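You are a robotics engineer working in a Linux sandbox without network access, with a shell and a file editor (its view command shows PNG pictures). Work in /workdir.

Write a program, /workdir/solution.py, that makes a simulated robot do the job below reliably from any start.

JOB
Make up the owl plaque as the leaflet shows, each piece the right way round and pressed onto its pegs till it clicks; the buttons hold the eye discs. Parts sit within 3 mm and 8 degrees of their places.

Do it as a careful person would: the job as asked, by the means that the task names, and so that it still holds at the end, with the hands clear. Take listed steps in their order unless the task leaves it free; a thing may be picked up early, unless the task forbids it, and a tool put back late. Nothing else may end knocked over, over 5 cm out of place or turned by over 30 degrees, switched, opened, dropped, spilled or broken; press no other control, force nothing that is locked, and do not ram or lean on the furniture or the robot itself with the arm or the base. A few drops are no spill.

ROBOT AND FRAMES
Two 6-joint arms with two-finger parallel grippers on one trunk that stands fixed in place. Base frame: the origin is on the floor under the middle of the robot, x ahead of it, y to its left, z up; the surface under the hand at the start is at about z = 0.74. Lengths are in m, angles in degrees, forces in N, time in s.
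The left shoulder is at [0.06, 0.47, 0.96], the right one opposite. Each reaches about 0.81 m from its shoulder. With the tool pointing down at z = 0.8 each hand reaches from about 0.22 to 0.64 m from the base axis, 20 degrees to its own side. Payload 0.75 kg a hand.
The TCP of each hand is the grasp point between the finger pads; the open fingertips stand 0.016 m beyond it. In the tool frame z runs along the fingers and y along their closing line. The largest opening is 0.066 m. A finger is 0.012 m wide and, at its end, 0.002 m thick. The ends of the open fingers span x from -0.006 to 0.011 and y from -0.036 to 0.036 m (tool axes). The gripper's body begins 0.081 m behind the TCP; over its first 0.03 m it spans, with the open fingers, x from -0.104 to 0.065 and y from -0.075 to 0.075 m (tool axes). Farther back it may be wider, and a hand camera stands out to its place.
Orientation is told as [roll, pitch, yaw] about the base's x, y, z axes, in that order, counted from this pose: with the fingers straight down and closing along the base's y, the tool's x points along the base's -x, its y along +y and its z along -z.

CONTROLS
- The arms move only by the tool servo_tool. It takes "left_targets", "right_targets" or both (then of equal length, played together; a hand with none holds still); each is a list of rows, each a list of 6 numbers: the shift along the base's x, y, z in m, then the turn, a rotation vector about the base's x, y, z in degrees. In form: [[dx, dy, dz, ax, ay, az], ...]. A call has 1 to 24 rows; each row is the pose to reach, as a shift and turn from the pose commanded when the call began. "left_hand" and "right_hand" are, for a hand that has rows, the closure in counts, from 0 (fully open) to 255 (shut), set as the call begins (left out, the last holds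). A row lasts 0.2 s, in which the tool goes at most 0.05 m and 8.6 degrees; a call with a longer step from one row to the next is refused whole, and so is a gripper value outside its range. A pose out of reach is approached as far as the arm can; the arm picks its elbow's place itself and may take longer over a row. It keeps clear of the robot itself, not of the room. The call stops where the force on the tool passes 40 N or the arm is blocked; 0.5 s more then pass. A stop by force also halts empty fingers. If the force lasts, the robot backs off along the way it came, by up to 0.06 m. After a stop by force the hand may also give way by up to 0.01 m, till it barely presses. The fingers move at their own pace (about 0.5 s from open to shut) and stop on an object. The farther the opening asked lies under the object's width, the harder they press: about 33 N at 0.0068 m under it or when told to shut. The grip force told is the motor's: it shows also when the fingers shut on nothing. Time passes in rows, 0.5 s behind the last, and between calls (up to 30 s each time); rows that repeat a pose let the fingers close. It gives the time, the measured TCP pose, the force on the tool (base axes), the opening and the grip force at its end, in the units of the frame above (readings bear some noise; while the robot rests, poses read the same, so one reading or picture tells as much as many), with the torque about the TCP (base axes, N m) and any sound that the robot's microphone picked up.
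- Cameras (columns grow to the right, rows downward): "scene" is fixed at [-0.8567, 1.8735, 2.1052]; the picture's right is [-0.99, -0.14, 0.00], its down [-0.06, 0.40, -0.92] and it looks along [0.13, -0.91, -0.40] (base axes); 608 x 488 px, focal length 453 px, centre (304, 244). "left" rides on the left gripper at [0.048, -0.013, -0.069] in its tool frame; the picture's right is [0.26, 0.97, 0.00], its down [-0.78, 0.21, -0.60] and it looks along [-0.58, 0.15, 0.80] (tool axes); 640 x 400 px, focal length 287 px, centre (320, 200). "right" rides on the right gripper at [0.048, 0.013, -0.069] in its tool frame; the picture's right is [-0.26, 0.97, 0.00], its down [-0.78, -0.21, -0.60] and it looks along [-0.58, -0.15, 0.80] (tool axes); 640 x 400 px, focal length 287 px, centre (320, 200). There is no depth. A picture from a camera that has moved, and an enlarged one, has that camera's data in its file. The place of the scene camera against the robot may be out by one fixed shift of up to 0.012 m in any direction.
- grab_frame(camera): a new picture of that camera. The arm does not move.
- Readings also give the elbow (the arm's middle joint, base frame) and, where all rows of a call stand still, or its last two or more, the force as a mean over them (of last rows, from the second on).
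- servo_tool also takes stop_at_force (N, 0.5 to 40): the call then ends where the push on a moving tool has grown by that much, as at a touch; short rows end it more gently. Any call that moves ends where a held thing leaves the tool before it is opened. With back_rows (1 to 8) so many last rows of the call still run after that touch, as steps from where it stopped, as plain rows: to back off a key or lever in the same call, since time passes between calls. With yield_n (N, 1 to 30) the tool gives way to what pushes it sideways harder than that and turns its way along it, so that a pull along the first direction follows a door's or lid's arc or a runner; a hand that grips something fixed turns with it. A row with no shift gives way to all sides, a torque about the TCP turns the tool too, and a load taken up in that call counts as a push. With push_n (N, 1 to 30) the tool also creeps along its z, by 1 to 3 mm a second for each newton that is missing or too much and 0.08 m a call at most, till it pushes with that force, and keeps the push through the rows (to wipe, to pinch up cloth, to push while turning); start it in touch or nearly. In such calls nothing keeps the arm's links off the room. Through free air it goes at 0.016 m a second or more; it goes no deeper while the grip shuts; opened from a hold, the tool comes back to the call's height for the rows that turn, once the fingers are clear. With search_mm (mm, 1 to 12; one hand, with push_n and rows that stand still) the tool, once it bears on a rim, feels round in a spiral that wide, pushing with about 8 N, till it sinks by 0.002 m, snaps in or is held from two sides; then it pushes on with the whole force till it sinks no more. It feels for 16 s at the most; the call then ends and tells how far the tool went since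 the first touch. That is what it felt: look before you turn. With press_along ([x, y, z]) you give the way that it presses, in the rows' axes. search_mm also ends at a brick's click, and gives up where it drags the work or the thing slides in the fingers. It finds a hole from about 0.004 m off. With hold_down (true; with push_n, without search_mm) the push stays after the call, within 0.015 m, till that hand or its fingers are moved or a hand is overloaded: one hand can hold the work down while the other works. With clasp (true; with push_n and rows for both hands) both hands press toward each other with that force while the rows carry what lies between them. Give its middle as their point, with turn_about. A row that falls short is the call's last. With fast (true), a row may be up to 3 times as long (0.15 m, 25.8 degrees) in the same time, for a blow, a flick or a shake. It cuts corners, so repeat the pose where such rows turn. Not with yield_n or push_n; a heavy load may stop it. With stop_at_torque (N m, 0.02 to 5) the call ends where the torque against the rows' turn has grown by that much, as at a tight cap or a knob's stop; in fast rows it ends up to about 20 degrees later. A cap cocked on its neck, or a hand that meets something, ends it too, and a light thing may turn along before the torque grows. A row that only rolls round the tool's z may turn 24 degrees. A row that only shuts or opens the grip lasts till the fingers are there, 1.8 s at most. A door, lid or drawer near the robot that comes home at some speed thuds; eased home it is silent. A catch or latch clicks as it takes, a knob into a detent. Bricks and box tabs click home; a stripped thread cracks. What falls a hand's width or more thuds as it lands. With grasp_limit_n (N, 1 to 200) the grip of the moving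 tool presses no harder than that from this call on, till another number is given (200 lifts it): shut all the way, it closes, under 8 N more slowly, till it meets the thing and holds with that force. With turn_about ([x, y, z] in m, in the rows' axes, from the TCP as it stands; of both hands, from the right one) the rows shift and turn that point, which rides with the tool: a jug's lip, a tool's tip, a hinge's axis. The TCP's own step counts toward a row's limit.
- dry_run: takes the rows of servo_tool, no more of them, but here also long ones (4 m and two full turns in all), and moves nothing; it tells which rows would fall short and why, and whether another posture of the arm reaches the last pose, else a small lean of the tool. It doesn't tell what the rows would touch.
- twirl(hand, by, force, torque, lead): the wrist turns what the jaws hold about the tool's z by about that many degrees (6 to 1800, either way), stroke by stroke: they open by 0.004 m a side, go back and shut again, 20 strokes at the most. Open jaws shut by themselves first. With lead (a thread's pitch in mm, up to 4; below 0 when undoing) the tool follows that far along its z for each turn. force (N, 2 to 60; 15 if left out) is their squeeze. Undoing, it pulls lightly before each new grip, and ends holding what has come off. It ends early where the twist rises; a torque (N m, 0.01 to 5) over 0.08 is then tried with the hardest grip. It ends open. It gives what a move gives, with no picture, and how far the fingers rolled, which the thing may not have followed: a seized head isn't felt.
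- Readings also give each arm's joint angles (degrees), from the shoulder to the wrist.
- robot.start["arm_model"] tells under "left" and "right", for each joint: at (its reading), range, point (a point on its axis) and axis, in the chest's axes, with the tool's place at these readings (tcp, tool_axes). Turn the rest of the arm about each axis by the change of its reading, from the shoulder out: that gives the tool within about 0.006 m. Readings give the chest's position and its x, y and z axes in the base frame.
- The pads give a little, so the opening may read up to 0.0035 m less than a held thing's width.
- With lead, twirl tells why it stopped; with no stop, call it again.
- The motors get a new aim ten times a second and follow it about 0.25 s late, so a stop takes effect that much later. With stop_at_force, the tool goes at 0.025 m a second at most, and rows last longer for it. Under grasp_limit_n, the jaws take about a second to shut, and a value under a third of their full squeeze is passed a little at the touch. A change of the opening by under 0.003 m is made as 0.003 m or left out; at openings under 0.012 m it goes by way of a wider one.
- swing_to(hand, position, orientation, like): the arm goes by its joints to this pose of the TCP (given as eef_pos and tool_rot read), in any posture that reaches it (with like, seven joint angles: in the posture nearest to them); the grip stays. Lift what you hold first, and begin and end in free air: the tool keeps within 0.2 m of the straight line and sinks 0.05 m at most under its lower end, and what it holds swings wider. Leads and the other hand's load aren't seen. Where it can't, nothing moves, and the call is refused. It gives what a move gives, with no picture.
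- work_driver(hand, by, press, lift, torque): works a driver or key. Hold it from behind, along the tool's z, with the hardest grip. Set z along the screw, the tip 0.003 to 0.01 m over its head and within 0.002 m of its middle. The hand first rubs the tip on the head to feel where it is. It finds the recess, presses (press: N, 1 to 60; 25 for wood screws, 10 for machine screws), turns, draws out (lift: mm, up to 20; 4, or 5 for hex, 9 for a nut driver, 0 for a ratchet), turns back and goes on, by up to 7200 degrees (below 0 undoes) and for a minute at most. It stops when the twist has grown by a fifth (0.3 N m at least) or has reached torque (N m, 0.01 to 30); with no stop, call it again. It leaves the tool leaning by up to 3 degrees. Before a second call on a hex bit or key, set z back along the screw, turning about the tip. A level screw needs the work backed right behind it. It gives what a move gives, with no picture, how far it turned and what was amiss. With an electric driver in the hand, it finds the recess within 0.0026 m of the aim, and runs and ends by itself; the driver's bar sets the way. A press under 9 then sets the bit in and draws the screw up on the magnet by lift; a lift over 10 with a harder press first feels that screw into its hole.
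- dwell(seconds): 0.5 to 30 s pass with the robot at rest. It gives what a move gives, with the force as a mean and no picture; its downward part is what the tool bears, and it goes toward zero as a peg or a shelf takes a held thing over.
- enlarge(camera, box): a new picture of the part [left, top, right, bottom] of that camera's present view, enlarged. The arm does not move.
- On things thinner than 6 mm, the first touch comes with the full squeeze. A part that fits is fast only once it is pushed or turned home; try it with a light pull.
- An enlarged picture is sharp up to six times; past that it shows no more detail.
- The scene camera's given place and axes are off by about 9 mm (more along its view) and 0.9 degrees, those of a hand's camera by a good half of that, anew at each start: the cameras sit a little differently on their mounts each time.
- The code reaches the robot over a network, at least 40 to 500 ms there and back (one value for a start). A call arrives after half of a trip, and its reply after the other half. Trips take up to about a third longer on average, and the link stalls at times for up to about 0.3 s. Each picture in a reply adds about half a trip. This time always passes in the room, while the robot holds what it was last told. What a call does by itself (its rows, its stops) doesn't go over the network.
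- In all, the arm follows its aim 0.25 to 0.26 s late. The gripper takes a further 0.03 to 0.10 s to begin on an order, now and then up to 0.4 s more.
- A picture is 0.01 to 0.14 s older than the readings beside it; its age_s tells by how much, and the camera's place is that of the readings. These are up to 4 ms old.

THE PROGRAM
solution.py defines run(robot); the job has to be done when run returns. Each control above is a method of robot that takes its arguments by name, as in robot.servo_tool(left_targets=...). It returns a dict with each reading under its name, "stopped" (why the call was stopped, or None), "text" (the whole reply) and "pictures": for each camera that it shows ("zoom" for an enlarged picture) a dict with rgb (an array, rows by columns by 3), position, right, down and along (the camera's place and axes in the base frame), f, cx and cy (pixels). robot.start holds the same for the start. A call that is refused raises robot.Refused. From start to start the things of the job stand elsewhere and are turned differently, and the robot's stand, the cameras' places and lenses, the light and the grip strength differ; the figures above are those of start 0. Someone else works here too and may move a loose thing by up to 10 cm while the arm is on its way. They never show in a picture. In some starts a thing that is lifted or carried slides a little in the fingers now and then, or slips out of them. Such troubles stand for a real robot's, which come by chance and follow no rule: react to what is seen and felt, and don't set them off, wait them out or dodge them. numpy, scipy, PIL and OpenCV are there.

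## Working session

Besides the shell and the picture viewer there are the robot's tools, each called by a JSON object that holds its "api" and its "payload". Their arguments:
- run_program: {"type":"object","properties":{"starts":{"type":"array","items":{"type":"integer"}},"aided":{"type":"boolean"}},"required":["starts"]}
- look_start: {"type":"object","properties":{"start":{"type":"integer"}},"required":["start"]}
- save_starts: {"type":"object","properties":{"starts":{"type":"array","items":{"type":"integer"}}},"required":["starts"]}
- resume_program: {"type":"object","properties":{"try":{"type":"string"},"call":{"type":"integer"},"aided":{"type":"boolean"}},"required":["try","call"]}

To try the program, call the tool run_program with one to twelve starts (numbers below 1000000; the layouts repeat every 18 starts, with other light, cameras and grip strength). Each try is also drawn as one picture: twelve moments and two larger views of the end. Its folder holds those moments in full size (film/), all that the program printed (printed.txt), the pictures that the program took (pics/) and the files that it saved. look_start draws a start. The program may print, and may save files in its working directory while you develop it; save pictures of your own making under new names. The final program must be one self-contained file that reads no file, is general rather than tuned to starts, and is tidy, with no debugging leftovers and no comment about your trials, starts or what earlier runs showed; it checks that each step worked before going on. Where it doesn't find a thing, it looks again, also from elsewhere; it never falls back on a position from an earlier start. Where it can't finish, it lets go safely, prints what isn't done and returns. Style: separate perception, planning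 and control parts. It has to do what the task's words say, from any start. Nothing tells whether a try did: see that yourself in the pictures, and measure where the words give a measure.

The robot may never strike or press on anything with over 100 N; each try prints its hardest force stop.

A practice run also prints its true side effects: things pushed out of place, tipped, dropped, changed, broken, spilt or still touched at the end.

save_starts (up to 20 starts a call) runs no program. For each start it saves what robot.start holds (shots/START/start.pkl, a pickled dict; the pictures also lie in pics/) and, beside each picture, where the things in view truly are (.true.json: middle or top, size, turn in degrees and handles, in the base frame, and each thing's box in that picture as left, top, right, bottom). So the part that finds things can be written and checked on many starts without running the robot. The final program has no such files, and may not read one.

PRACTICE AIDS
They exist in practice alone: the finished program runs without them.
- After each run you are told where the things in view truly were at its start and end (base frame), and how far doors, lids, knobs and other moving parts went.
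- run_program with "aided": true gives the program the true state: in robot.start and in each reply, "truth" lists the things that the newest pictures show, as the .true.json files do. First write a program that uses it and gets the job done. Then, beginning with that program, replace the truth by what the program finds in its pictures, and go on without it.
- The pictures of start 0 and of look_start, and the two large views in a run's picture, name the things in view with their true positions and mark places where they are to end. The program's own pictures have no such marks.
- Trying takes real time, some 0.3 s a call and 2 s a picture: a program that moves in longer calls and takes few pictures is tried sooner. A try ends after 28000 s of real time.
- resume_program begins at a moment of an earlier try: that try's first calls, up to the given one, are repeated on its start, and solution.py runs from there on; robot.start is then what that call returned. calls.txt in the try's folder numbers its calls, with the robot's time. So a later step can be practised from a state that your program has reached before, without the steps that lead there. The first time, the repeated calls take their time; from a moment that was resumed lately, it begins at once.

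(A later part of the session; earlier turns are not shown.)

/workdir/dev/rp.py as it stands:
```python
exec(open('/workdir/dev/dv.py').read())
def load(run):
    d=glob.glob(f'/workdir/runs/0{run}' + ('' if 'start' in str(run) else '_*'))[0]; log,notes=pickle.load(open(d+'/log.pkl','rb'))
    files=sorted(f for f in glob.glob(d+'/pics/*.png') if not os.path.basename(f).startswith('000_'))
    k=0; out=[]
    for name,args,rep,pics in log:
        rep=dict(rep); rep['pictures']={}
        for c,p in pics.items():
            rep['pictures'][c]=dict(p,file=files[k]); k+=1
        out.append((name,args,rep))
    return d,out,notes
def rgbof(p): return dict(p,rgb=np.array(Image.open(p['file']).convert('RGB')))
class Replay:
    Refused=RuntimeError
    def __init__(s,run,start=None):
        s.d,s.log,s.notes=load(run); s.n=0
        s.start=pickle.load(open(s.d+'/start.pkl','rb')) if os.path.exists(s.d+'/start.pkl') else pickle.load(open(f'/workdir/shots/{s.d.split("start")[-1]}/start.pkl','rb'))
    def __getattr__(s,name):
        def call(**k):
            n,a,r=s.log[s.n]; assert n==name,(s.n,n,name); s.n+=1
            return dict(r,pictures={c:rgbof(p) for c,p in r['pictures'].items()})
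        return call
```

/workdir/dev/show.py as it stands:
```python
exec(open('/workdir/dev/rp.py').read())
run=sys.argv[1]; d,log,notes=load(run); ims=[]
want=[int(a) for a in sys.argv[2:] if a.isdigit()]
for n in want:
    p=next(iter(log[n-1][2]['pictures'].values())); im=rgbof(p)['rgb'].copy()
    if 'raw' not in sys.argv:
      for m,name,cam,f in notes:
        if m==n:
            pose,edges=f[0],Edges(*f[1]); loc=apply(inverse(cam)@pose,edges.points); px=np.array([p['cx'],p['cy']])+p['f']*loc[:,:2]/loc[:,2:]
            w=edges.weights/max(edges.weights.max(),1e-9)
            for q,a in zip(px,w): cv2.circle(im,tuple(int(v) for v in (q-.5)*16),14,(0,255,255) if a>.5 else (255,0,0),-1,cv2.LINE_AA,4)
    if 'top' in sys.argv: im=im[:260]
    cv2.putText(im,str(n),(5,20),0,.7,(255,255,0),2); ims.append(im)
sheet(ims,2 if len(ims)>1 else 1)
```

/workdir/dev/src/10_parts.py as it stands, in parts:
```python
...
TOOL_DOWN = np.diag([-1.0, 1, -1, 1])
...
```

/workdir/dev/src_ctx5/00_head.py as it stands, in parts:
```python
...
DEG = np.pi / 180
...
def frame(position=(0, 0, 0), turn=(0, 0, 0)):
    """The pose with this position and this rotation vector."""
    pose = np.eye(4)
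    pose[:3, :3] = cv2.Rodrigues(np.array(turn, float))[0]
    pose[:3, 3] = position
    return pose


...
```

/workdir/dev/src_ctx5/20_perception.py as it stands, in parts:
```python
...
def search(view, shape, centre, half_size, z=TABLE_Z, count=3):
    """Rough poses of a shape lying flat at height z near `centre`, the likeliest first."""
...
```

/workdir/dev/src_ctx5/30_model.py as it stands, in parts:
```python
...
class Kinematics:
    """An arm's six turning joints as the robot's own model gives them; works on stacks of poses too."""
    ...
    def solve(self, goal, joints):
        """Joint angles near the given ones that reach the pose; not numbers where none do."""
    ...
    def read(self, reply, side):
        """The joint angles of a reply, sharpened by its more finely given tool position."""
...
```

```bash
cd /workdir; cat > /tmp/pk2.py <<'E'
import pickle,glob,numpy as np,sys
for d in sorted(glob.glob('/workdir/runs/0%s_*'%sys.argv[1])):
    data=pickle.load(open(d+'/pecks.pkl','rb')); print(d)
    for trace,seen,F in data:
        tr=np.array(trace)
        if tr[-1,2]<3.5: print('  '+' | '.join('%4.1f %4.1f z%4.1f'%tuple(t[:3]) for t in tr))
E
python /tmp/pk2.py 28; grep -E "board (True|False)" runs/028_start1/printed.txt | sed -n 14,50p
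```

```text
/workdir/runs/028_start0
   0.4  1.3 z11.5 | -1.0 -0.8 z 7.7 | -0.9 -0.1 z 6.5 | -0.3  0.6 z 4.7 | -0.3  0.8 z 2.8
  -0.2 -0.2 z 9.3 |  0.4  0.4 z 9.1 |  0.7 -0.1 z 7.4 |  0.7  0.8 z 7.5 |  0.3  2.0 z 2.9
  -0.9 -0.8 z10.2 |  0.7 -0.9 z 7.9 | -0.4  1.0 z 7.9 | -0.2  0.9 z 5.9 |  0.8  1.7 z 6.2 |  1.1  2.4 z 6.0 |  1.0  2.1 z 2.0
  -0.6  0.5 z12.0 | -0.1  0.6 z11.4 | -0.0  0.2 z 8.6 | -0.2  0.8 z 5.9 | -0.3  1.0 z 3.9 | -0.2  0.3 z 2.3
  -0.3  1.4 z11.5 | -0.6  0.4 z 9.8 | -0.4  0.5 z 7.7 | -0.5  0.9 z 5.9 | -0.7  0.8 z 3.5
  -0.1  1.0 z12.1 | -0.1  0.2 z10.5 | -0.3  1.1 z 8.7 | -0.5  0.4 z 5.7 | -0.3  0.8 z 4.3 | -0.7  0.6 z 2.6
   0.9  0.2 z10.7 | -0.1  0.4 z10.4 | -0.1  1.3 z 9.6 | -0.1  1.5 z 7.9 | -0.0  1.4 z 6.4 | -0.0  1.6 z 6.3 | -0.1  1.4 z 2.3
   1.4  1.5 z11.1 |  0.3  0.4 z 7.6 |  0.4  0.4 z 7.3 |  0.1  0.2 z 4.3 | -0.1 -0.1 z 2.5
   0.2  1.3 z11.8 |  0.1  0.8 z10.3 |  0.2  1.1 z 8.6 | -0.3  1.1 z 5.2 | -0.3  0.7 z 2.9
   0.2  0.7 z10.3 |  0.2  1.7 z10.9 | -0.1  1.7 z 9.3 | -0.0  0.6 z 6.5 | -0.1  0.8 z 3.8 |  0.1  1.7 z 2.5
   0.9  0.2 z11.6 |  0.1  1.7 z10.4 | -0.5  1.6 z 7.4 |  0.4  1.4 z 6.3 | -0.2  0.6 z 3.1
   0.8 -1.7 z 9.8 |  1.3  0.5 z11.2 |  0.3  1.3 z10.1 |  0.1 -0.1 z 7.0 |  0.1  1.0 z 5.6 | -0.0  1.3 z 4.0 | -0.1  1.2 z 1.7
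/workdir/runs/028_start1
   0.4  0.7 z 8.3 |  0.3 -0.8 z 6.8 | -0.9 -0.6 z 6.9 |  0.1  0.7 z 4.8 |  0.9  0.2 z 1.5
  -0.5 -0.2 z 9.4 | -1.0  0.7 z 9.5 |  0.7  0.7 z 5.9 |  0.4  0.6 z 5.1 | -0.1  0.1 z 2.1
  -0.1  0.1 z11.6 |  0.2 -0.2 z 8.6 |  0.7 -0.2 z 7.3 | -0.8  0.4 z 6.8 |  0.3 -0.1 z 1.7
  -0.7  0.1 z10.7 | -0.9 -1.2 z 8.5 | -0.9 -1.1 z 7.1 | -0.5 -0.1 z 6.0 | -0.2  0.6 z 5.1 | -1.5  0.5 z 2.8
  -0.1 -1.0 z10.4 |  0.2 -1.0 z 9.0 | -1.0 -0.5 z 8.6 | -1.0 -0.1 z 7.2 | -1.2 -0.5 z 4.5 | -0.6  0.1 z 1.8
  -1.3  0.2 z11.0 | -0.9  0.1 z 7.7 | -0.8  0.0 z 6.4 | -0.6 -0.6 z 4.3 | -0.2  0.0 z 2.3
  -0.2 -0.2 z10.3 | -0.8  1.4 z 7.0 |  1.0  1.0 z 5.1 | -0.1  0.5 z 4.6 |  0.2  0.9 z 2.0
  -1.1  0.5 z11.3 |  0.5  0.2 z 8.6 |  0.2  1.2 z 7.4 | -0.0  0.9 z 6.1 | -0.6  1.0 z 6.0 | -1.8  1.6 z 5.9 | -2.2  1.8 z 5.8 | -2.2  1.1 z 1.0
  -1.0 -0.9 z10.7 |  0.4 -2.9 z 7.7 | -0.4 -1.4 z 7.4 |  0.1 -0.8 z 5.5 | -0.0 -0.9 z 3.2
/workdir/runs/028_start2
   0.3  0.7 z 9.5 |  0.4  0.0 z 8.0 |  0.9  1.0 z 5.9 |  0.1  0.1 z 5.7 |  1.0  0.7 z 2.3
   0.7 -1.2 z10.6 |  0.9 -1.9 z 9.4 |  1.1 -0.3 z 6.7 |  0.9  0.5 z 4.6 |  0.6 -0.1 z 4.3 |  0.7 -0.1 z 2.1
  -0.7 -0.0 z11.1 | -1.1 -1.4 z 9.8 | -0.4 -0.9 z 7.5 |  0.6  0.2 z 4.7 |  0.1 -1.2 z 3.5 | -0.4 -1.7 z 2.9
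  -0.3 -0.6 z11.1 |  0.3 -1.6 z11.1 | -0.1 -1.4 z 9.4 |  0.4 -0.2 z 6.5 |  0.3 -0.4 z 5.7 |  0.2 -0.2 z 3.7 | -1.0 -1.5 z 1.9
   1.0  0.5 z11.7 |  0.8  0.3 z11.5 |  0.8  0.6 z 9.9 |  0.7  0.4 z 8.0 |  0.9  0.4 z 5.7 |  1.1 -0.1 z 4.0 |  0.8 -0.6 z 2.9
/workdir/runs/028_start4
   0.0  1.2 z11.4 |  0.2  0.4 z 8.5 |  1.9  2.3 z 5.4 |  1.0 -1.0 z 2.5
   0.3 -1.0 z11.4 |  0.7 -0.6 z 9.9 | -0.1 -0.3 z 7.3 |  0.6 -0.3 z 4.9 |  0.8 -0.3 z 2.1
   0.2 -0.5 z11.3 |  0.2 -1.2 z 8.8 |  0.8 -0.1 z 6.4 |  0.9  0.9 z 6.1 |  1.0  1.4 z 5.7 |  0.6  1.7 z 2.3
   1.4  0.5 z10.5 |  0.7 -0.9 z 6.7 |  0.7 -0.1 z 5.2 |  0.8  0.1 z 5.1 |  0.5 -0.2 z 1.9
   1.5  0.5 z11.2 |  1.3  0.3 z 9.6 |  0.8  1.3 z 7.5 |  0.7  0.7 z 5.2 |  0.9  1.3 z 4.8 |  1.3  1.1 z 1.9
  -0.7  1.1 z10.5 |  0.7 -0.4 z 5.8 |  1.2 -1.0 z 5.1 |  1.5 -0.8 z 3.2
   1.7  1.1 z11.7 |  1.8  0.5 z 9.3 |  1.8 -0.2 z 6.4 |  1.1 -0.0 z 5.4 |  1.1  0.7 z 5.7 |  1.4  0.2 z 1.7
   0.0 -0.2 z10.9 |  0.1  0.8 z10.2 |  0.7  0.7 z 9.0 |  0.1 -0.1 z 6.3 |  0.3  0.1 z 5.8 |  0.3 -0.4 z 2.0
[74] board False (0.3289 0.1611 0.7400 yaw 162.0 tilt 0.0)  tipz 11.7
[76] board True (0.3268 0.1623 0.7400 yaw 162.3 tilt 0.0) seen 0.05 agr 0.95 tipz 21.0
[87] board False (0.3268 0.1623 0.7400 yaw 162.3 tilt 0.0)  tipz 16.8
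[89] board True (0.3276 0.1619 0.7400 yaw 162.0 tilt 0.0) seen 0.06 agr 0.96 tipz 25.7
[98] board False (0.3276 0.1619 0.7400 yaw 162.0 tilt 0.0)  tipz 12.2
[100] board True (0.3268 0.1625 0.7400 yaw 162.0 tilt 0.0) seen 0.07 agr 0.95 tipz 22.6
[109] board False (0.3268 0.1625 0.7400 yaw 162.0 tilt 0.0)  tipz 16.6
[111] board False (0.3268 0.1625 0.7400 yaw 162.0 tilt 0.0)  tipz 23.6
[117] board False (0.3268 0.1625 0.7400 yaw 162.0 tilt 0.0)  tipz 11.5
[119] board True (0.3248 0.1637 0.7400 yaw 162.3 tilt 0.0) seen 0.05 agr 0.99 tipz 22.5
[126] board False (0.3248 0.1637 0.7400 yaw 162.3 tilt 0.0)  tipz 12.6
[128] board False (0.3248 0.1637 0.7400 yaw 162.3 tilt 0.0)  tipz 22.7
[139] board False (0.3248 0.1637 0.7400 yaw 162.3 tilt 0.0)  tipz 16.9
[141] board False (0.3248 0.1637 0.7400 yaw 162.3 tilt 0.0)  tipz 23.1
[152] board False (0.3248 0.1637 0.7400 yaw 162.3 tilt 0.0)  tipz 16.8
[154] board False (0.3248 0.1637 0.7400 yaw 162.3 tilt 0.0)  tipz 24.4
[162] board False (0.3248 0.1637 0.7400 yaw 162.3 tilt 0.0)  tipz 11.9
[164] board True (0.3241 0.1641 0.7400 yaw 162.5 tilt 0.0) seen 0.06 agr 0.97 tipz 23.8
[171] board False (0.3241 0.1641 0.7400 yaw 162.5 tilt 0.0)  tipz 11.6
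[173] board True (0.3224 0.1651 0.7400 yaw 162.9 tilt 0.0) seen 0.06 agr 0.94 tipz 24.5
[182] board False (0.3224 0.1651 0.7400 yaw 162.9 tilt 0.0)  tipz 16.5
[184] board True (0.3246 0.1630 0.7400 yaw 162.5 tilt 0.0) seen 0.05 agr 0.94 tipz 23.7
[192] board False (0.3246 0.1630 0.7400 yaw 162.5 tilt 0.0)  tipz 11.7
[194] board True (0.3216 0.1637 0.7400 yaw 162.9 tilt 0.0) seen 0.05 agr 1.00 tipz 21.1
[206] board False (0.3216 0.1637 0.7400 yaw 162.9 tilt 0.0)  tipz 16.4
[208] board False (0.3216 0.1637 0.7400 yaw 162.9 tilt 0.0)  tipz 23.5
[218] board False (0.3216 0.1637 0.7400 yaw 162.9 tilt 0.0)  tipz 16.4
[220] board True (0.3249 0.1604 0.7400 yaw 162.8 tilt 0.0) seen 0.05 agr 1.00 tipz 25.8
[232] board False (0.3249 0.1604 0.7400 yaw 162.8 tilt 0.0)  tipz 15.3
[234] board True (0.3268 0.1586 0.7400 yaw 162.8 tilt 0.0) seen 0.05 agr 0.97 tipz 22.3
[245] board False (0.3268 0.1586 0.7400 yaw 162.8 tilt 0.0)  tipz 12.9
[247] board True (0.3250 0.1598 0.7400 yaw 163.1 tilt 0.0) seen 0.05 agr 0.99 tipz 22.6
[256] board False (0.3250 0.1598 0.7400 yaw 163.1 tilt 0.0)  tipz 11.1
[258] board False (0.3250 0.1598 0.7400 yaw 163.1 tilt 0.0)  tipz 23.4
[267] board False (0.3250 0.1598 0.7400 yaw 163.1 tilt 0.0)  tipz 13.2
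[269] board True (0.3240 0.1604 0.7400 yaw 163.4 tilt 0.0) seen 0.06 agr 0.94 tipz 23.9
[281] board False (0.3240 0.1604 0.7400 yaw 163.4 tilt 0.0)  tipz 16.0
```

```bash
cd /workdir; python dev/show.py 28_start1 76 111 87 63; grep -E "^\[(5[5-9]|6[0-9])\] (board|held)" runs/028_start1/printed.txt
```

```text
[66] held True [ 0.2  -0.03  0.19 -0.44 -0.15 -0.11] 
[66] board True (0.3288 0.1611 0.7400 yaw 162.0 tilt 0.0) seen 0.10 agr 0.96 tipz 47.8
[68] held True [ 0.18 -0.02  0.21 -0.32 -0.18 -0.12] 
[68] board True (0.3289 0.1611 0.7400 yaw 162.0 tilt 0.0) seen 0.06 agr 0.94 tipz 26.5Traceback (most recent call last):
  File "/workdir/dev/show.py", line 5, in <module>
    p=next(iter(log[n-1][2]['pictures'].values())); im=rgbof(p)['rgb'].copy()
StopIteration
```

View /tmp/v/a.png

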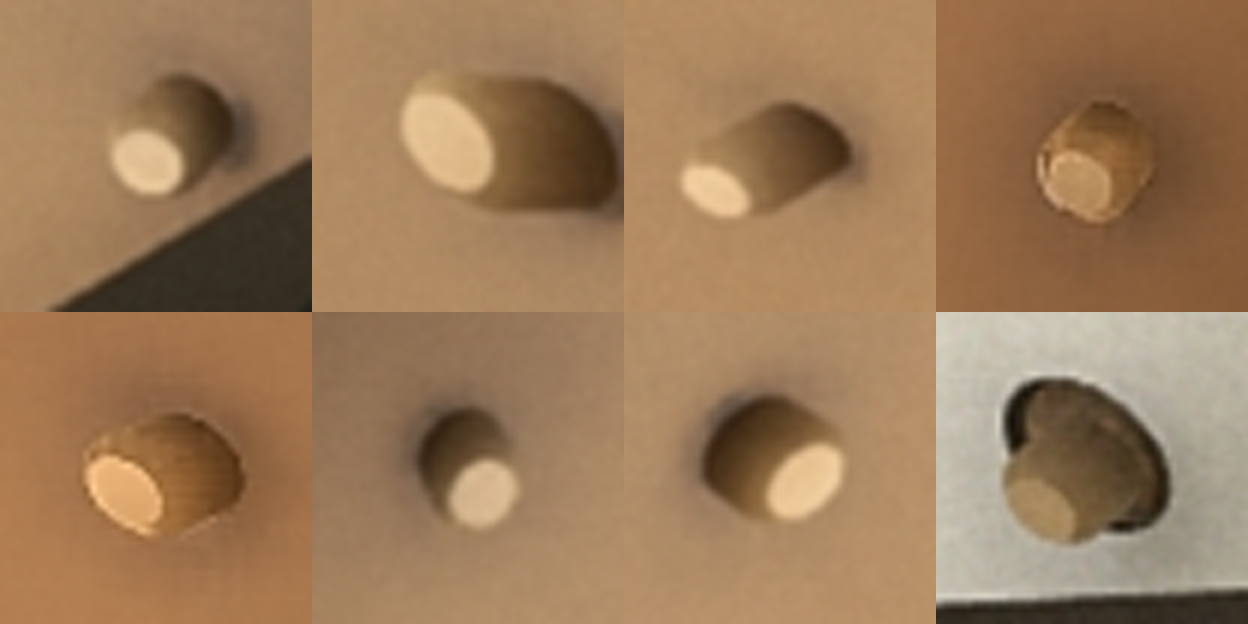

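```bash
cd /workdir; python dev/show.py 28_start1 66 76 111 87
```

```text
(no output)
```

View /tmp/v/a.png

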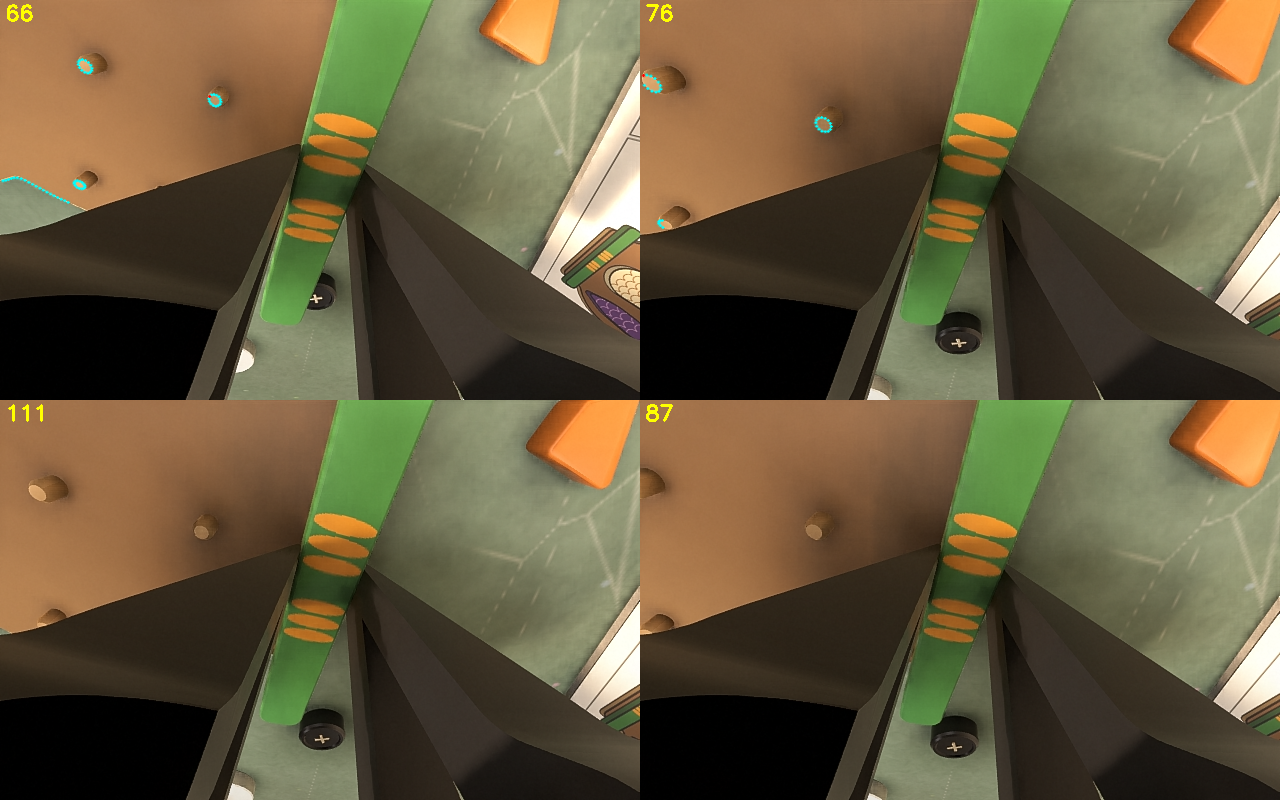

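```bash
cd /workdir; cat > /tmp/pk3.py <<'E'
import re,glob,numpy as np,sys
np.set_printoptions(precision=2,suppress=True,linewidth=200)
for d in sorted(glob.glob('/workdir/runs/0%s_*'%sys.argv[1])):
    L=open(d+'/printed.txt').read().split('\n'); last=None; ev=[]
    for i,l in enumerate(L):
        m=re.search(r'board (True|False) \((\S+) (\S+) \S+ yaw (\S+)',l)
        if m:
            x,y,a=map(float,m.groups()[1:]); a=np.radians(a); R=np.array([[np.cos(a),-np.sin(a)],[np.sin(a),np.cos(a)]])
            ev.append(('B',m.group(1)=='True',np.array([x,y])*1000+R@[-90,0],R,np.degrees(a)))
        m=re.search(r'held True \[(.*)\]',l)
        if m: ev.append(('H',np.array(m.group(1).split(),float)))
        if l.startswith('PECK'): ev.append(('P','IN' in l))
    out={True:[],False:[]}
    for i,e in enumerate(ev):
        if e[0]=='P' and i+2<len(ev) and ev[i-1][1] and ev[i+2][1]:
            a,b=ev[i-1],ev[i+2]; out[e[1]].append(np.r_[a[3].T@(b[2]-a[2]),b[4]-a[4],(ev[i+1][1]-ev[i-2][1])[:3]])
    print(d)
    for k,v in out.items():
        if v: print('  IN ' if k else '  OUT',len(v),'lifted-minus-contact board x y yaw, held xyz: mean',np.mean(v,0),'sd',np.std(v,0))
E
python /tmp/pk3.py 28
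```

```text
/workdir/runs/028_start0
  IN  11 lifted-minus-contact board x y yaw, held xyz: mean [-0.24 -2.09  0.5   0.03  0.12 -0.04] sd [0.34 0.82 0.13 0.07 0.02 0.1 ]
  OUT 10 lifted-minus-contact board x y yaw, held xyz: mean [-0.1  -0.18  0.05  0.01  0.06  0.02] sd [0.31 0.6  0.1  0.03 0.02 0.05]
/workdir/runs/028_start1
/workdir/runs/028_start2
  IN  5 lifted-minus-contact board x y yaw, held xyz: mean [ 0.41  2.31 -0.46 -0.02 -0.02 -0.01] sd [0.48 0.7  0.1  0.02 0.   0.  ]
  OUT 16 lifted-minus-contact board x y yaw, held xyz: mean [ 0.23  0.62 -0.07 -0.   -0.02 -0.  ] sd [0.29 0.4  0.1  0.01 0.01 0.01]
/workdir/runs/028_start4
  IN  8 lifted-minus-contact board x y yaw, held xyz: mean [-0.74 -1.88  0.36  0.01 -0.03  0.  ] sd [0.68 1.04 0.19 0.05 0.01 0.03]
  OUT 13 lifted-minus-contact board x y yaw, held xyz: mean [-0.04 -0.08  0.11 -0.   -0.01 -0.01] sd [0.31 0.52 0.13 0.04 0.02 0.03]
```

```bash
cd /workdir; cat > /tmp/pk4.py <<'E'
import pickle,glob,numpy as np,sys
np.set_printoptions(precision=2,suppress=True,linewidth=200)
for d in sorted(glob.glob('/workdir/runs/0%s_*'%sys.argv[1])):
    data=pickle.load(open(d+'/pecks.pkl','rb')); print(d); rng=np.random.default_rng(1)
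    E=np.array([np.array(t[:3])[:,:3]-np.r_[rng.normal(size=2)*.6,0]-np.c_[np.zeros((3,2)),[10,8,6]] for t,s,F in data])
    for k in range(3): print('  step',k,'mean',E[:,k].mean(0),'sd',E[:,k].std(0),'corr with previous',[round(np.corrcoef(E[:,k,a],E[:,k-1,a])[0,1],2) for a in range(3)] if k else '')
E
python /tmp/pk4.py 28
cat > /tmp/pk5.py <<'E'
exec(open('/workdir/dev/rp.py').read())
# per joint: lag (aim - reached) of consecutive calls in a peck
for run in ('28_start0','28_start2'):
    d,log,notes=load(run); st=pickle.load(open(d+'/start.pkl','rb')); arm=Kinematics(st,'right'); aim=None; rows=[]
    for n,(name,a,r) in enumerate(log):
        if name=='swing_to' and a['hand']=='right': aim=frame(a['position'],Rotation.from_euler('xyz',a['orientation'],degrees=True).as_rotvec())@TOOL_DOWN
        if name=='servo_tool' and 'right_targets' in a:
            t=np.array(a['right_targets'][-1]); p=aim[:3,3]+t[:3]; aim=frame(turn=t[3:]*DEG)@aim; aim[:3,3]=p
            q=arm.read(r,'right'); qa=arm.solve(aim,q); rows.append((n+1,q/DEG,qa/DEG,len(a['right_targets'])))
    print(run)
    for (n0,q0,a0,_),(n,q,a,k) in list(zip(rows,rows[1:]))[-75:-45]: print(n,k,'daim',a-a0,'dq',q-q0,'lag',a-q)
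E
python /tmp/pk5.py
```

```text
/workdir/runs/028_start0
  step 0 mean [0.32 0.24 0.89] sd [0.68 0.76 0.84] corr with previous 
  step 1 mean [0.19 0.33 1.64] sd [0.64 0.96 1.2 ] corr with previous [np.float64(0.45), np.float64(0.0), np.float64(0.34)]
  step 2 mean [0.1  0.77 2.1 ] sd [0.69 0.85 1.01] corr with previous [np.float64(0.78), np.float64(0.56), np.float64(0.71)]
/workdir/runs/028_start1
  step 0 mean [-0.32 -0.31  0.26] sd [0.66 0.68 0.8 ] corr with previous 
  step 1 mean [-0.38 -0.51  0.55] sd [0.78 0.98 1.02] corr with previous [np.float64(-0.12), np.float64(0.47), np.float64(0.31)]
  step 2 mean [-0.57 -0.32  1.16] sd [0.79 0.72 0.85] corr with previous [np.float64(0.36), np.float64(0.84), np.float64(0.53)]
/workdir/runs/028_start2
  step 0 mean [ 0.02 -0.32  1.08] sd [0.53 0.52 0.69] corr with previous 
  step 1 mean [-0.18 -0.72  2.29] sd [0.6  0.62 1.19] corr with previous [np.float64(0.07), np.float64(0.32), np.float64(0.74)]
  step 2 mean [-0.26 -0.56  2.73] sd [0.71 0.82 1.32] corr with previous [np.float64(0.66), np.float64(0.43), np.float64(0.71)]
/workdir/runs/028_start4
  step 0 mean [-0.01 -0.12  0.41] sd [0.62 0.91 1.16] corr with previous 
  step 1 mean [-0.06  0.06  0.99] sd [0.86 0.72 1.31] corr with previous [np.float64(0.17), np.float64(0.42), np.float64(0.44)]
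  step 2 mean [0.13 0.43 1.53] sd [0.85 0.85 1.3 ] corr with previous [np.float64(0.78), np.float64(0.31), np.float64(0.61)]
28_start0
219 1 daim [-0.    0.22  0.02  0.03 -0.17 -0.03] dq [-0.    0.15  0.01  0.02 -0.02 -0.02] lag [ 0.08 -0.13 -0.55 -0.09 -0.05  0.29]
220 1 daim [-0.    0.22  0.01  0.03 -0.24 -0.04] dq [ 0.    0.2   0.01  0.   -0.28 -0.06] lag [ 0.08 -0.11 -0.55 -0.05 -0.02  0.31]
221 1 daim [-0.    0.23  0.01  0.33 -0.24 -0.04] dq [ 0.06  0.39 -0.01  0.01 -0.34  0.3 ] lag [ 0.02 -0.27 -0.53  0.27  0.08 -0.03]
222 1 daim [-0.24  0.23  0.01  0.03 -0.23 -0.28] dq [ 0.    0.22  0.07  0.   -0.22  0.13] lag [-0.22 -0.26 -0.59  0.3   0.07 -0.44]
224 1 daim [-0.14 -2.68 -0.93  0.33  1.88  0.05] dq [-0.16 -1.02 -0.44  0.52  1.59 -0.35] lag [-0.2  -1.92 -1.09  0.12  0.37 -0.04]
226 1 daim [ 0.43  1.55  1.31 -1.06 -1.17  0.38] dq [ 0.17 -0.05  0.87 -0.88 -1.03  0.04] lag [ 0.06 -0.33 -0.64 -0.06  0.23  0.29]
227 1 daim [-0.01  0.22 -0.57  0.35 -0.15 -0.03] dq [ 0.03  0.02 -0.15 -0.04 -0.01  0.08] lag [ 0.02 -0.13 -1.06  0.33  0.09  0.18]
228 1 daim [-0.24  0.22  0.57  0.03 -0.24 -0.28] dq [ 0.01  0.08  0.26  0.2  -0.52 -0.34] lag [-0.23  0.02 -0.75  0.16  0.37  0.24]
229 1 daim [-0.    0.23 -0.55  0.03 -0.24  0.2 ] dq [-0.05  0.29  0.    0.03  0.    0.34] lag [-0.18 -0.04 -1.3   0.17  0.13  0.09]
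230 1 daim [-0.    0.23  0.01  0.03 -0.24 -0.28] dq [ 0.02  0.4  -0.21 -0.01 -0.07  0.01] lag [-0.19 -0.22 -1.08  0.21 -0.03 -0.19]
231 1 daim [-0.    0.23  0.57  0.03 -0.23 -0.04] dq [-0.06  0.15  0.09  0.37 -0.53 -0.54] lag [-0.13 -0.14 -0.6  -0.13  0.26  0.31]
233 1 daim [-0.3  -2.55 -1.72  0.69  3.06  0.14] dq [-0.19 -0.87 -0.93  0.24  2.5   0.22] lag [-0.24 -1.83 -1.4   0.33  0.82  0.23]
235 1 daim [ 0.28 -0.22  1.87 -0.89 -1.61 -0.57] dq [-0.03 -0.21  1.09 -0.1  -1.1  -0.61] lag [ 0.07 -1.83 -0.63 -0.46  0.3   0.27]
236 1 daim [-0.    1.72  0.05 -0.09 -0.24  0.3 ] dq [-0.01  0.03  0.26 -0.39 -0.26  0.23] lag [ 0.08 -0.14 -0.84 -0.16  0.32  0.34]
237 1 daim [-0.    0.22 -0.55  0.33 -0.24 -0.04] dq [ 0.02  0.21 -0.11  0.05 -0.01 -0.02] lag [ 0.06 -0.12 -1.27  0.12  0.09  0.31]
238 1 daim [-0.    0.23  0.01  0.03 -0.24 -0.04] dq [-0.    0.13 -0.2   0.04 -0.   -0.01] lag [ 0.06 -0.03 -1.06  0.11 -0.14  0.29]
239 1 daim [ 0.    0.23  0.57  0.03 -0.24 -0.28] dq [ 0.01  0.05  0.08  0.18 -0.8   0.01] lag [ 0.06  0.15 -0.57 -0.04  0.42 -0.01]
240 1 daim [-0.    0.23  0.01 -0.27 -0.23 -0.04] dq [ 0.02 -0.01  0.03 -0.1  -0.1   0.1 ] lag [ 0.03  0.39 -0.6  -0.21  0.29 -0.14]
241 1 daim [-0.24  0.23  0.    0.03 -0.23 -0.04] dq [ 0.04 -0.01  0.04 -0.17 -0.25  0.04] lag [-0.25  0.63 -0.63 -0.    0.31 -0.22]
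242 1 daim [-0.    0.23  0.    0.33 -0.23 -0.04] dq [-0.   -0.    0.03  0.07 -0.16 -0.03] lag [-0.25  0.86 -0.67  0.27  0.24 -0.23]
244 1 daim [ 0.3  -3.36 -0.75  0.3   1.42  0.61] dq [-0.   -0.55 -0.18  0.4   1.14  0.08] lag [ 0.06 -1.95 -1.24  0.17  0.52  0.29]
246 1 daim [ 0.2   2.09 -0.32 -0.91 -0.63  0.58] dq [ 0.15  0.1  -0.04 -0.6  -0.54  0.5 ] lag [ 0.12  0.04 -1.52 -0.15  0.43  0.38]
247 1 daim [ 0.01  0.17 -0.06  0.01  0.33  0.02] dq [ 0.02  0.2  -0.16 -0.26  0.31  0.31] lag [ 0.1   0.01 -1.43  0.13  0.45  0.08]
248 1 daim [-0.    0.26  0.    0.42 -0.57 -0.37] dq [ 0.04  0.34 -0.39  0.49 -0.4  -0.28] lag [ 0.07 -0.07 -1.03  0.06  0.28 -0.01]
249 1 daim [-0.    0.22  0.57 -0.27 -0.24 -0.04] dq [ 0.    0.21  0.2   0.05 -0.24 -0.52] lag [ 0.06 -0.06 -0.66 -0.26  0.29  0.48]
250 1 daim [-0.    0.23  0.01  0.03 -0.24  0.2 ] dq [ 0.01 -0.01  0.04 -0.07 -0.16  0.22] lag [ 0.05  0.17 -0.7  -0.16  0.22  0.45]
251 1 daim [-0.24  0.23  0.01  0.03 -0.23 -0.04] dq [-0.03  0.05 -0.03 -0.   -0.49  0.27] lag [-0.16  0.35 -0.66 -0.12  0.48  0.14]
252 1 daim [-0.    0.23  0.01  0.03 -0.23 -0.28] dq [-0.    0.01 -0.01  0.    0.01 -0.  ] lag [-0.16  0.57 -0.64 -0.09  0.23 -0.14]
253 1 daim [-0.    0.23  0.    0.03 -0.23 -0.04] dq [-0.02  0.04 -0.06  0.08 -0.02  0.01] lag [-0.14  0.77 -0.58 -0.13  0.02 -0.19]
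254 1 daim [-0.    0.23  0.    0.03 -0.23 -0.04] dq [ 0.01  0.04  0.01  0.05 -0.28 -0.07] lag [-0.14  0.96 -0.59 -0.15  0.07 -0.16]
28_start2
217 1 daim [ 0.    0.21  0.01  0.02 -0.5  -0.03] dq [-0.    0.31 -0.33 -0.01 -0.08  0.01] lag [ 0.19 -0.11 -1.31 -0.1   0.18  0.42]
218 1 daim [ 0.    0.21  0.57  0.02 -0.22 -0.03] dq [ 0.01  0.07 -0.06 -0.03 -0.21  0.07] lag [ 0.18  0.03 -0.68 -0.06  0.17  0.32]
219 1 daim [ 0.    0.21  0.01  0.32 -0.22 -0.27] dq [ 0.    0.    0.    0.02 -0.03 -0.  ] lag [ 0.18  0.24 -0.67  0.24 -0.02  0.06]
220 1 daim [ 0.    0.21  0.    0.02 -0.21 -0.03] dq [-0.    0.02 -0.02  0.   -0.02 -0.  ] lag [ 0.18  0.43 -0.64  0.25 -0.22  0.03]
221 1 daim [ 0.    0.21  0.    0.02 -0.21 -0.03] dq [-0.01  0.01  0.02 -0.01 -0.18  0.  ] lag [ 0.19  0.64 -0.66  0.28 -0.25  0.  ]
223 1 daim [ 0.01 -3.04 -1.19 -0.44  2.51  0.43] dq [ 0.04 -0.34 -0.17 -0.05  1.43  0.21] lag [ 0.16 -2.06 -1.67 -0.11  0.83  0.22]
225 1 daim [ 0.14 -0.01  1.05 -0.05 -0.89  0.25] dq [ 0.09 -0.23  0.17 -0.06 -0.53  0.08] lag [ 0.22 -1.84 -0.8  -0.11  0.48  0.39]
226 1 daim [0.02 0.   0.02 0.   0.31 0.01] dq [ 0.04 -0.01  0.12  0.01  0.02  0.11] lag [ 0.2  -1.83 -0.9  -0.12  0.77  0.29]
227 1 daim [ 0.    1.7   0.02  0.02 -0.5  -0.27] dq [ 0.08 -0.    0.06 -0.21 -0.05 -0.1 ] lag [ 0.12 -0.12 -0.94  0.11  0.31  0.12]
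228 1 daim [ 0.    0.21  0.02  0.32 -0.22 -0.03] dq [ 0.01  0.    0.    0.28 -0.38 -0.02] lag [ 0.11  0.08 -0.93  0.14  0.47  0.11]
229 1 daim [ 0.    0.21  0.01  0.02 -0.22 -0.03] dq [-0.02  0.19  0.04 -0.   -0.19 -0.01] lag [ 0.13  0.1  -0.95  0.16  0.44  0.1 ]
230 1 daim [ 0.    0.21  0.01  0.02 -0.22 -0.03] dq [ 0.03  0.2   0.05  0.03 -0.33  0.  ] lag [ 0.1   0.12 -0.99  0.14  0.55  0.07]
231 1 daim [-0.24  0.21 -0.55  0.02 -0.22 -0.03] dq [-0.05  0.28 -0.51  0.12  0.38 -0.36] lag [-0.09  0.04 -1.04  0.04 -0.04  0.4 ]
232 1 daim [-0.    0.21  0.57 -0.28 -0.22  0.21] dq [ 0.01  0.19 -0.27  0.02 -0.26  0.02] lag [-0.1   0.06 -0.2  -0.26  0.    0.6 ]
233 1 daim [ 0.    0.21  0.    0.01 -0.21 -0.02] dq [ 0.   -0.02  0.09 -0.03 -0.32 -0.03] lag [-0.11  0.3  -0.28 -0.22  0.11  0.61]
235 1 daim [-0.17 -2.61 -2.06  0.03  2.93 -0.89] dq [-0.15 -0.18 -0.79 -0.13  2.24 -0.51] lag [-0.12 -2.13 -1.55 -0.06  0.79  0.23]
237 1 daim [-0.13 -0.05  1.27  0.44 -1.05  0.16] dq [-0.06 -0.17  0.32  0.23 -0.6   0.01] lag [-0.19 -2.01 -0.61  0.15  0.34  0.37]
238 1 daim [-0.   -0.02  0.13 -0.01 -0.05 -0.  ] dq [-0.07 -0.02 -0.01  0.1   0.09 -0.01] lag [-0.13 -2.01 -0.47  0.05  0.2   0.38]
239 1 daim [ 0.    0.2   0.13 -0.28 -0.22 -0.03] dq [-0.14 -0.04  0.19  0.01 -0.18 -0.08] lag [ 0.02 -1.77 -0.53 -0.25  0.16  0.43]
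240 1 daim [ 0.24  1.71  0.02  0.02 -0.22 -0.03] dq [ 0.02  0.17  0.18 -0.21 -0.24  0.11] lag [ 0.24 -0.23 -0.69 -0.03  0.18  0.3 ]
241 1 daim [ 0.    0.21  0.01  0.32 -0.22 -0.27] dq [-0.01  0.16 -0.06  0.31 -0.06 -0.3 ] lag [ 0.25 -0.19 -0.61 -0.02  0.02  0.33]
242 1 daim [ 0.    0.21  0.01 -0.28 -0.22  0.21] dq [ 0.05  0.03  0.11 -0.11 -0.54 -0.13] lag [ 0.2  -0.01 -0.71 -0.19  0.34  0.67]
243 1 daim [ 0.    0.21  0.01  0.02 -0.22 -0.03] dq [ 0.01  0.01  0.04  0.01 -0.27  0.01] lag [ 0.19  0.19 -0.74 -0.19  0.4   0.63]
244 1 daim [ 0.    0.21  0.    0.02 -0.21 -0.03] dq [ 0.01 -0.   -0.03  0.   -0.    0.  ] lag [ 0.18  0.4  -0.71 -0.17  0.19  0.6 ]
245 1 daim [ 0.    0.21  0.    0.02 -0.21 -0.03] dq [ 0.01 -0.01  0.05 -0.02 -0.21 -0.03] lag [ 0.17  0.63 -0.75 -0.14  0.19  0.61]
247 1 daim [ 0.08 -2.65 -1.97 -0.15  3.02  0.07] dq [-0.   -0.04 -1.43 -0.09  3.02  0.25] lag [ 0.26 -1.99 -1.29 -0.2   0.19  0.42]
249 1 daim [ 0.04  1.66  0.94 -0.07 -1.17  0.07] dq [ 0.15  0.03  0.08 -0.39 -1.1   0.28] lag [ 0.14 -0.35 -0.43  0.12  0.12  0.22]
250 1 daim [-0.   -0.    0.05  0.39 -0.02 -0.31] dq [ 0.02  0.01  0.17  0.89 -0.23 -0.9 ] lag [ 0.12 -0.36 -0.56 -0.38  0.34  0.81]
251 1 daim [-0.    0.    0.01 -0.55  0.32  0.51] dq [ 0.    0.   -0.02 -0.7   0.22  0.7 ] lag [ 0.11 -0.36 -0.52 -0.23  0.44  0.63]
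252 1 daim [ 0.    0.2   0.02  0.34 -0.51 -0.02] dq [ 0.    0.18 -0.   -0.    0.08  0.04] lag [ 0.11 -0.34 -0.5   0.11 -0.15  0.57]
```

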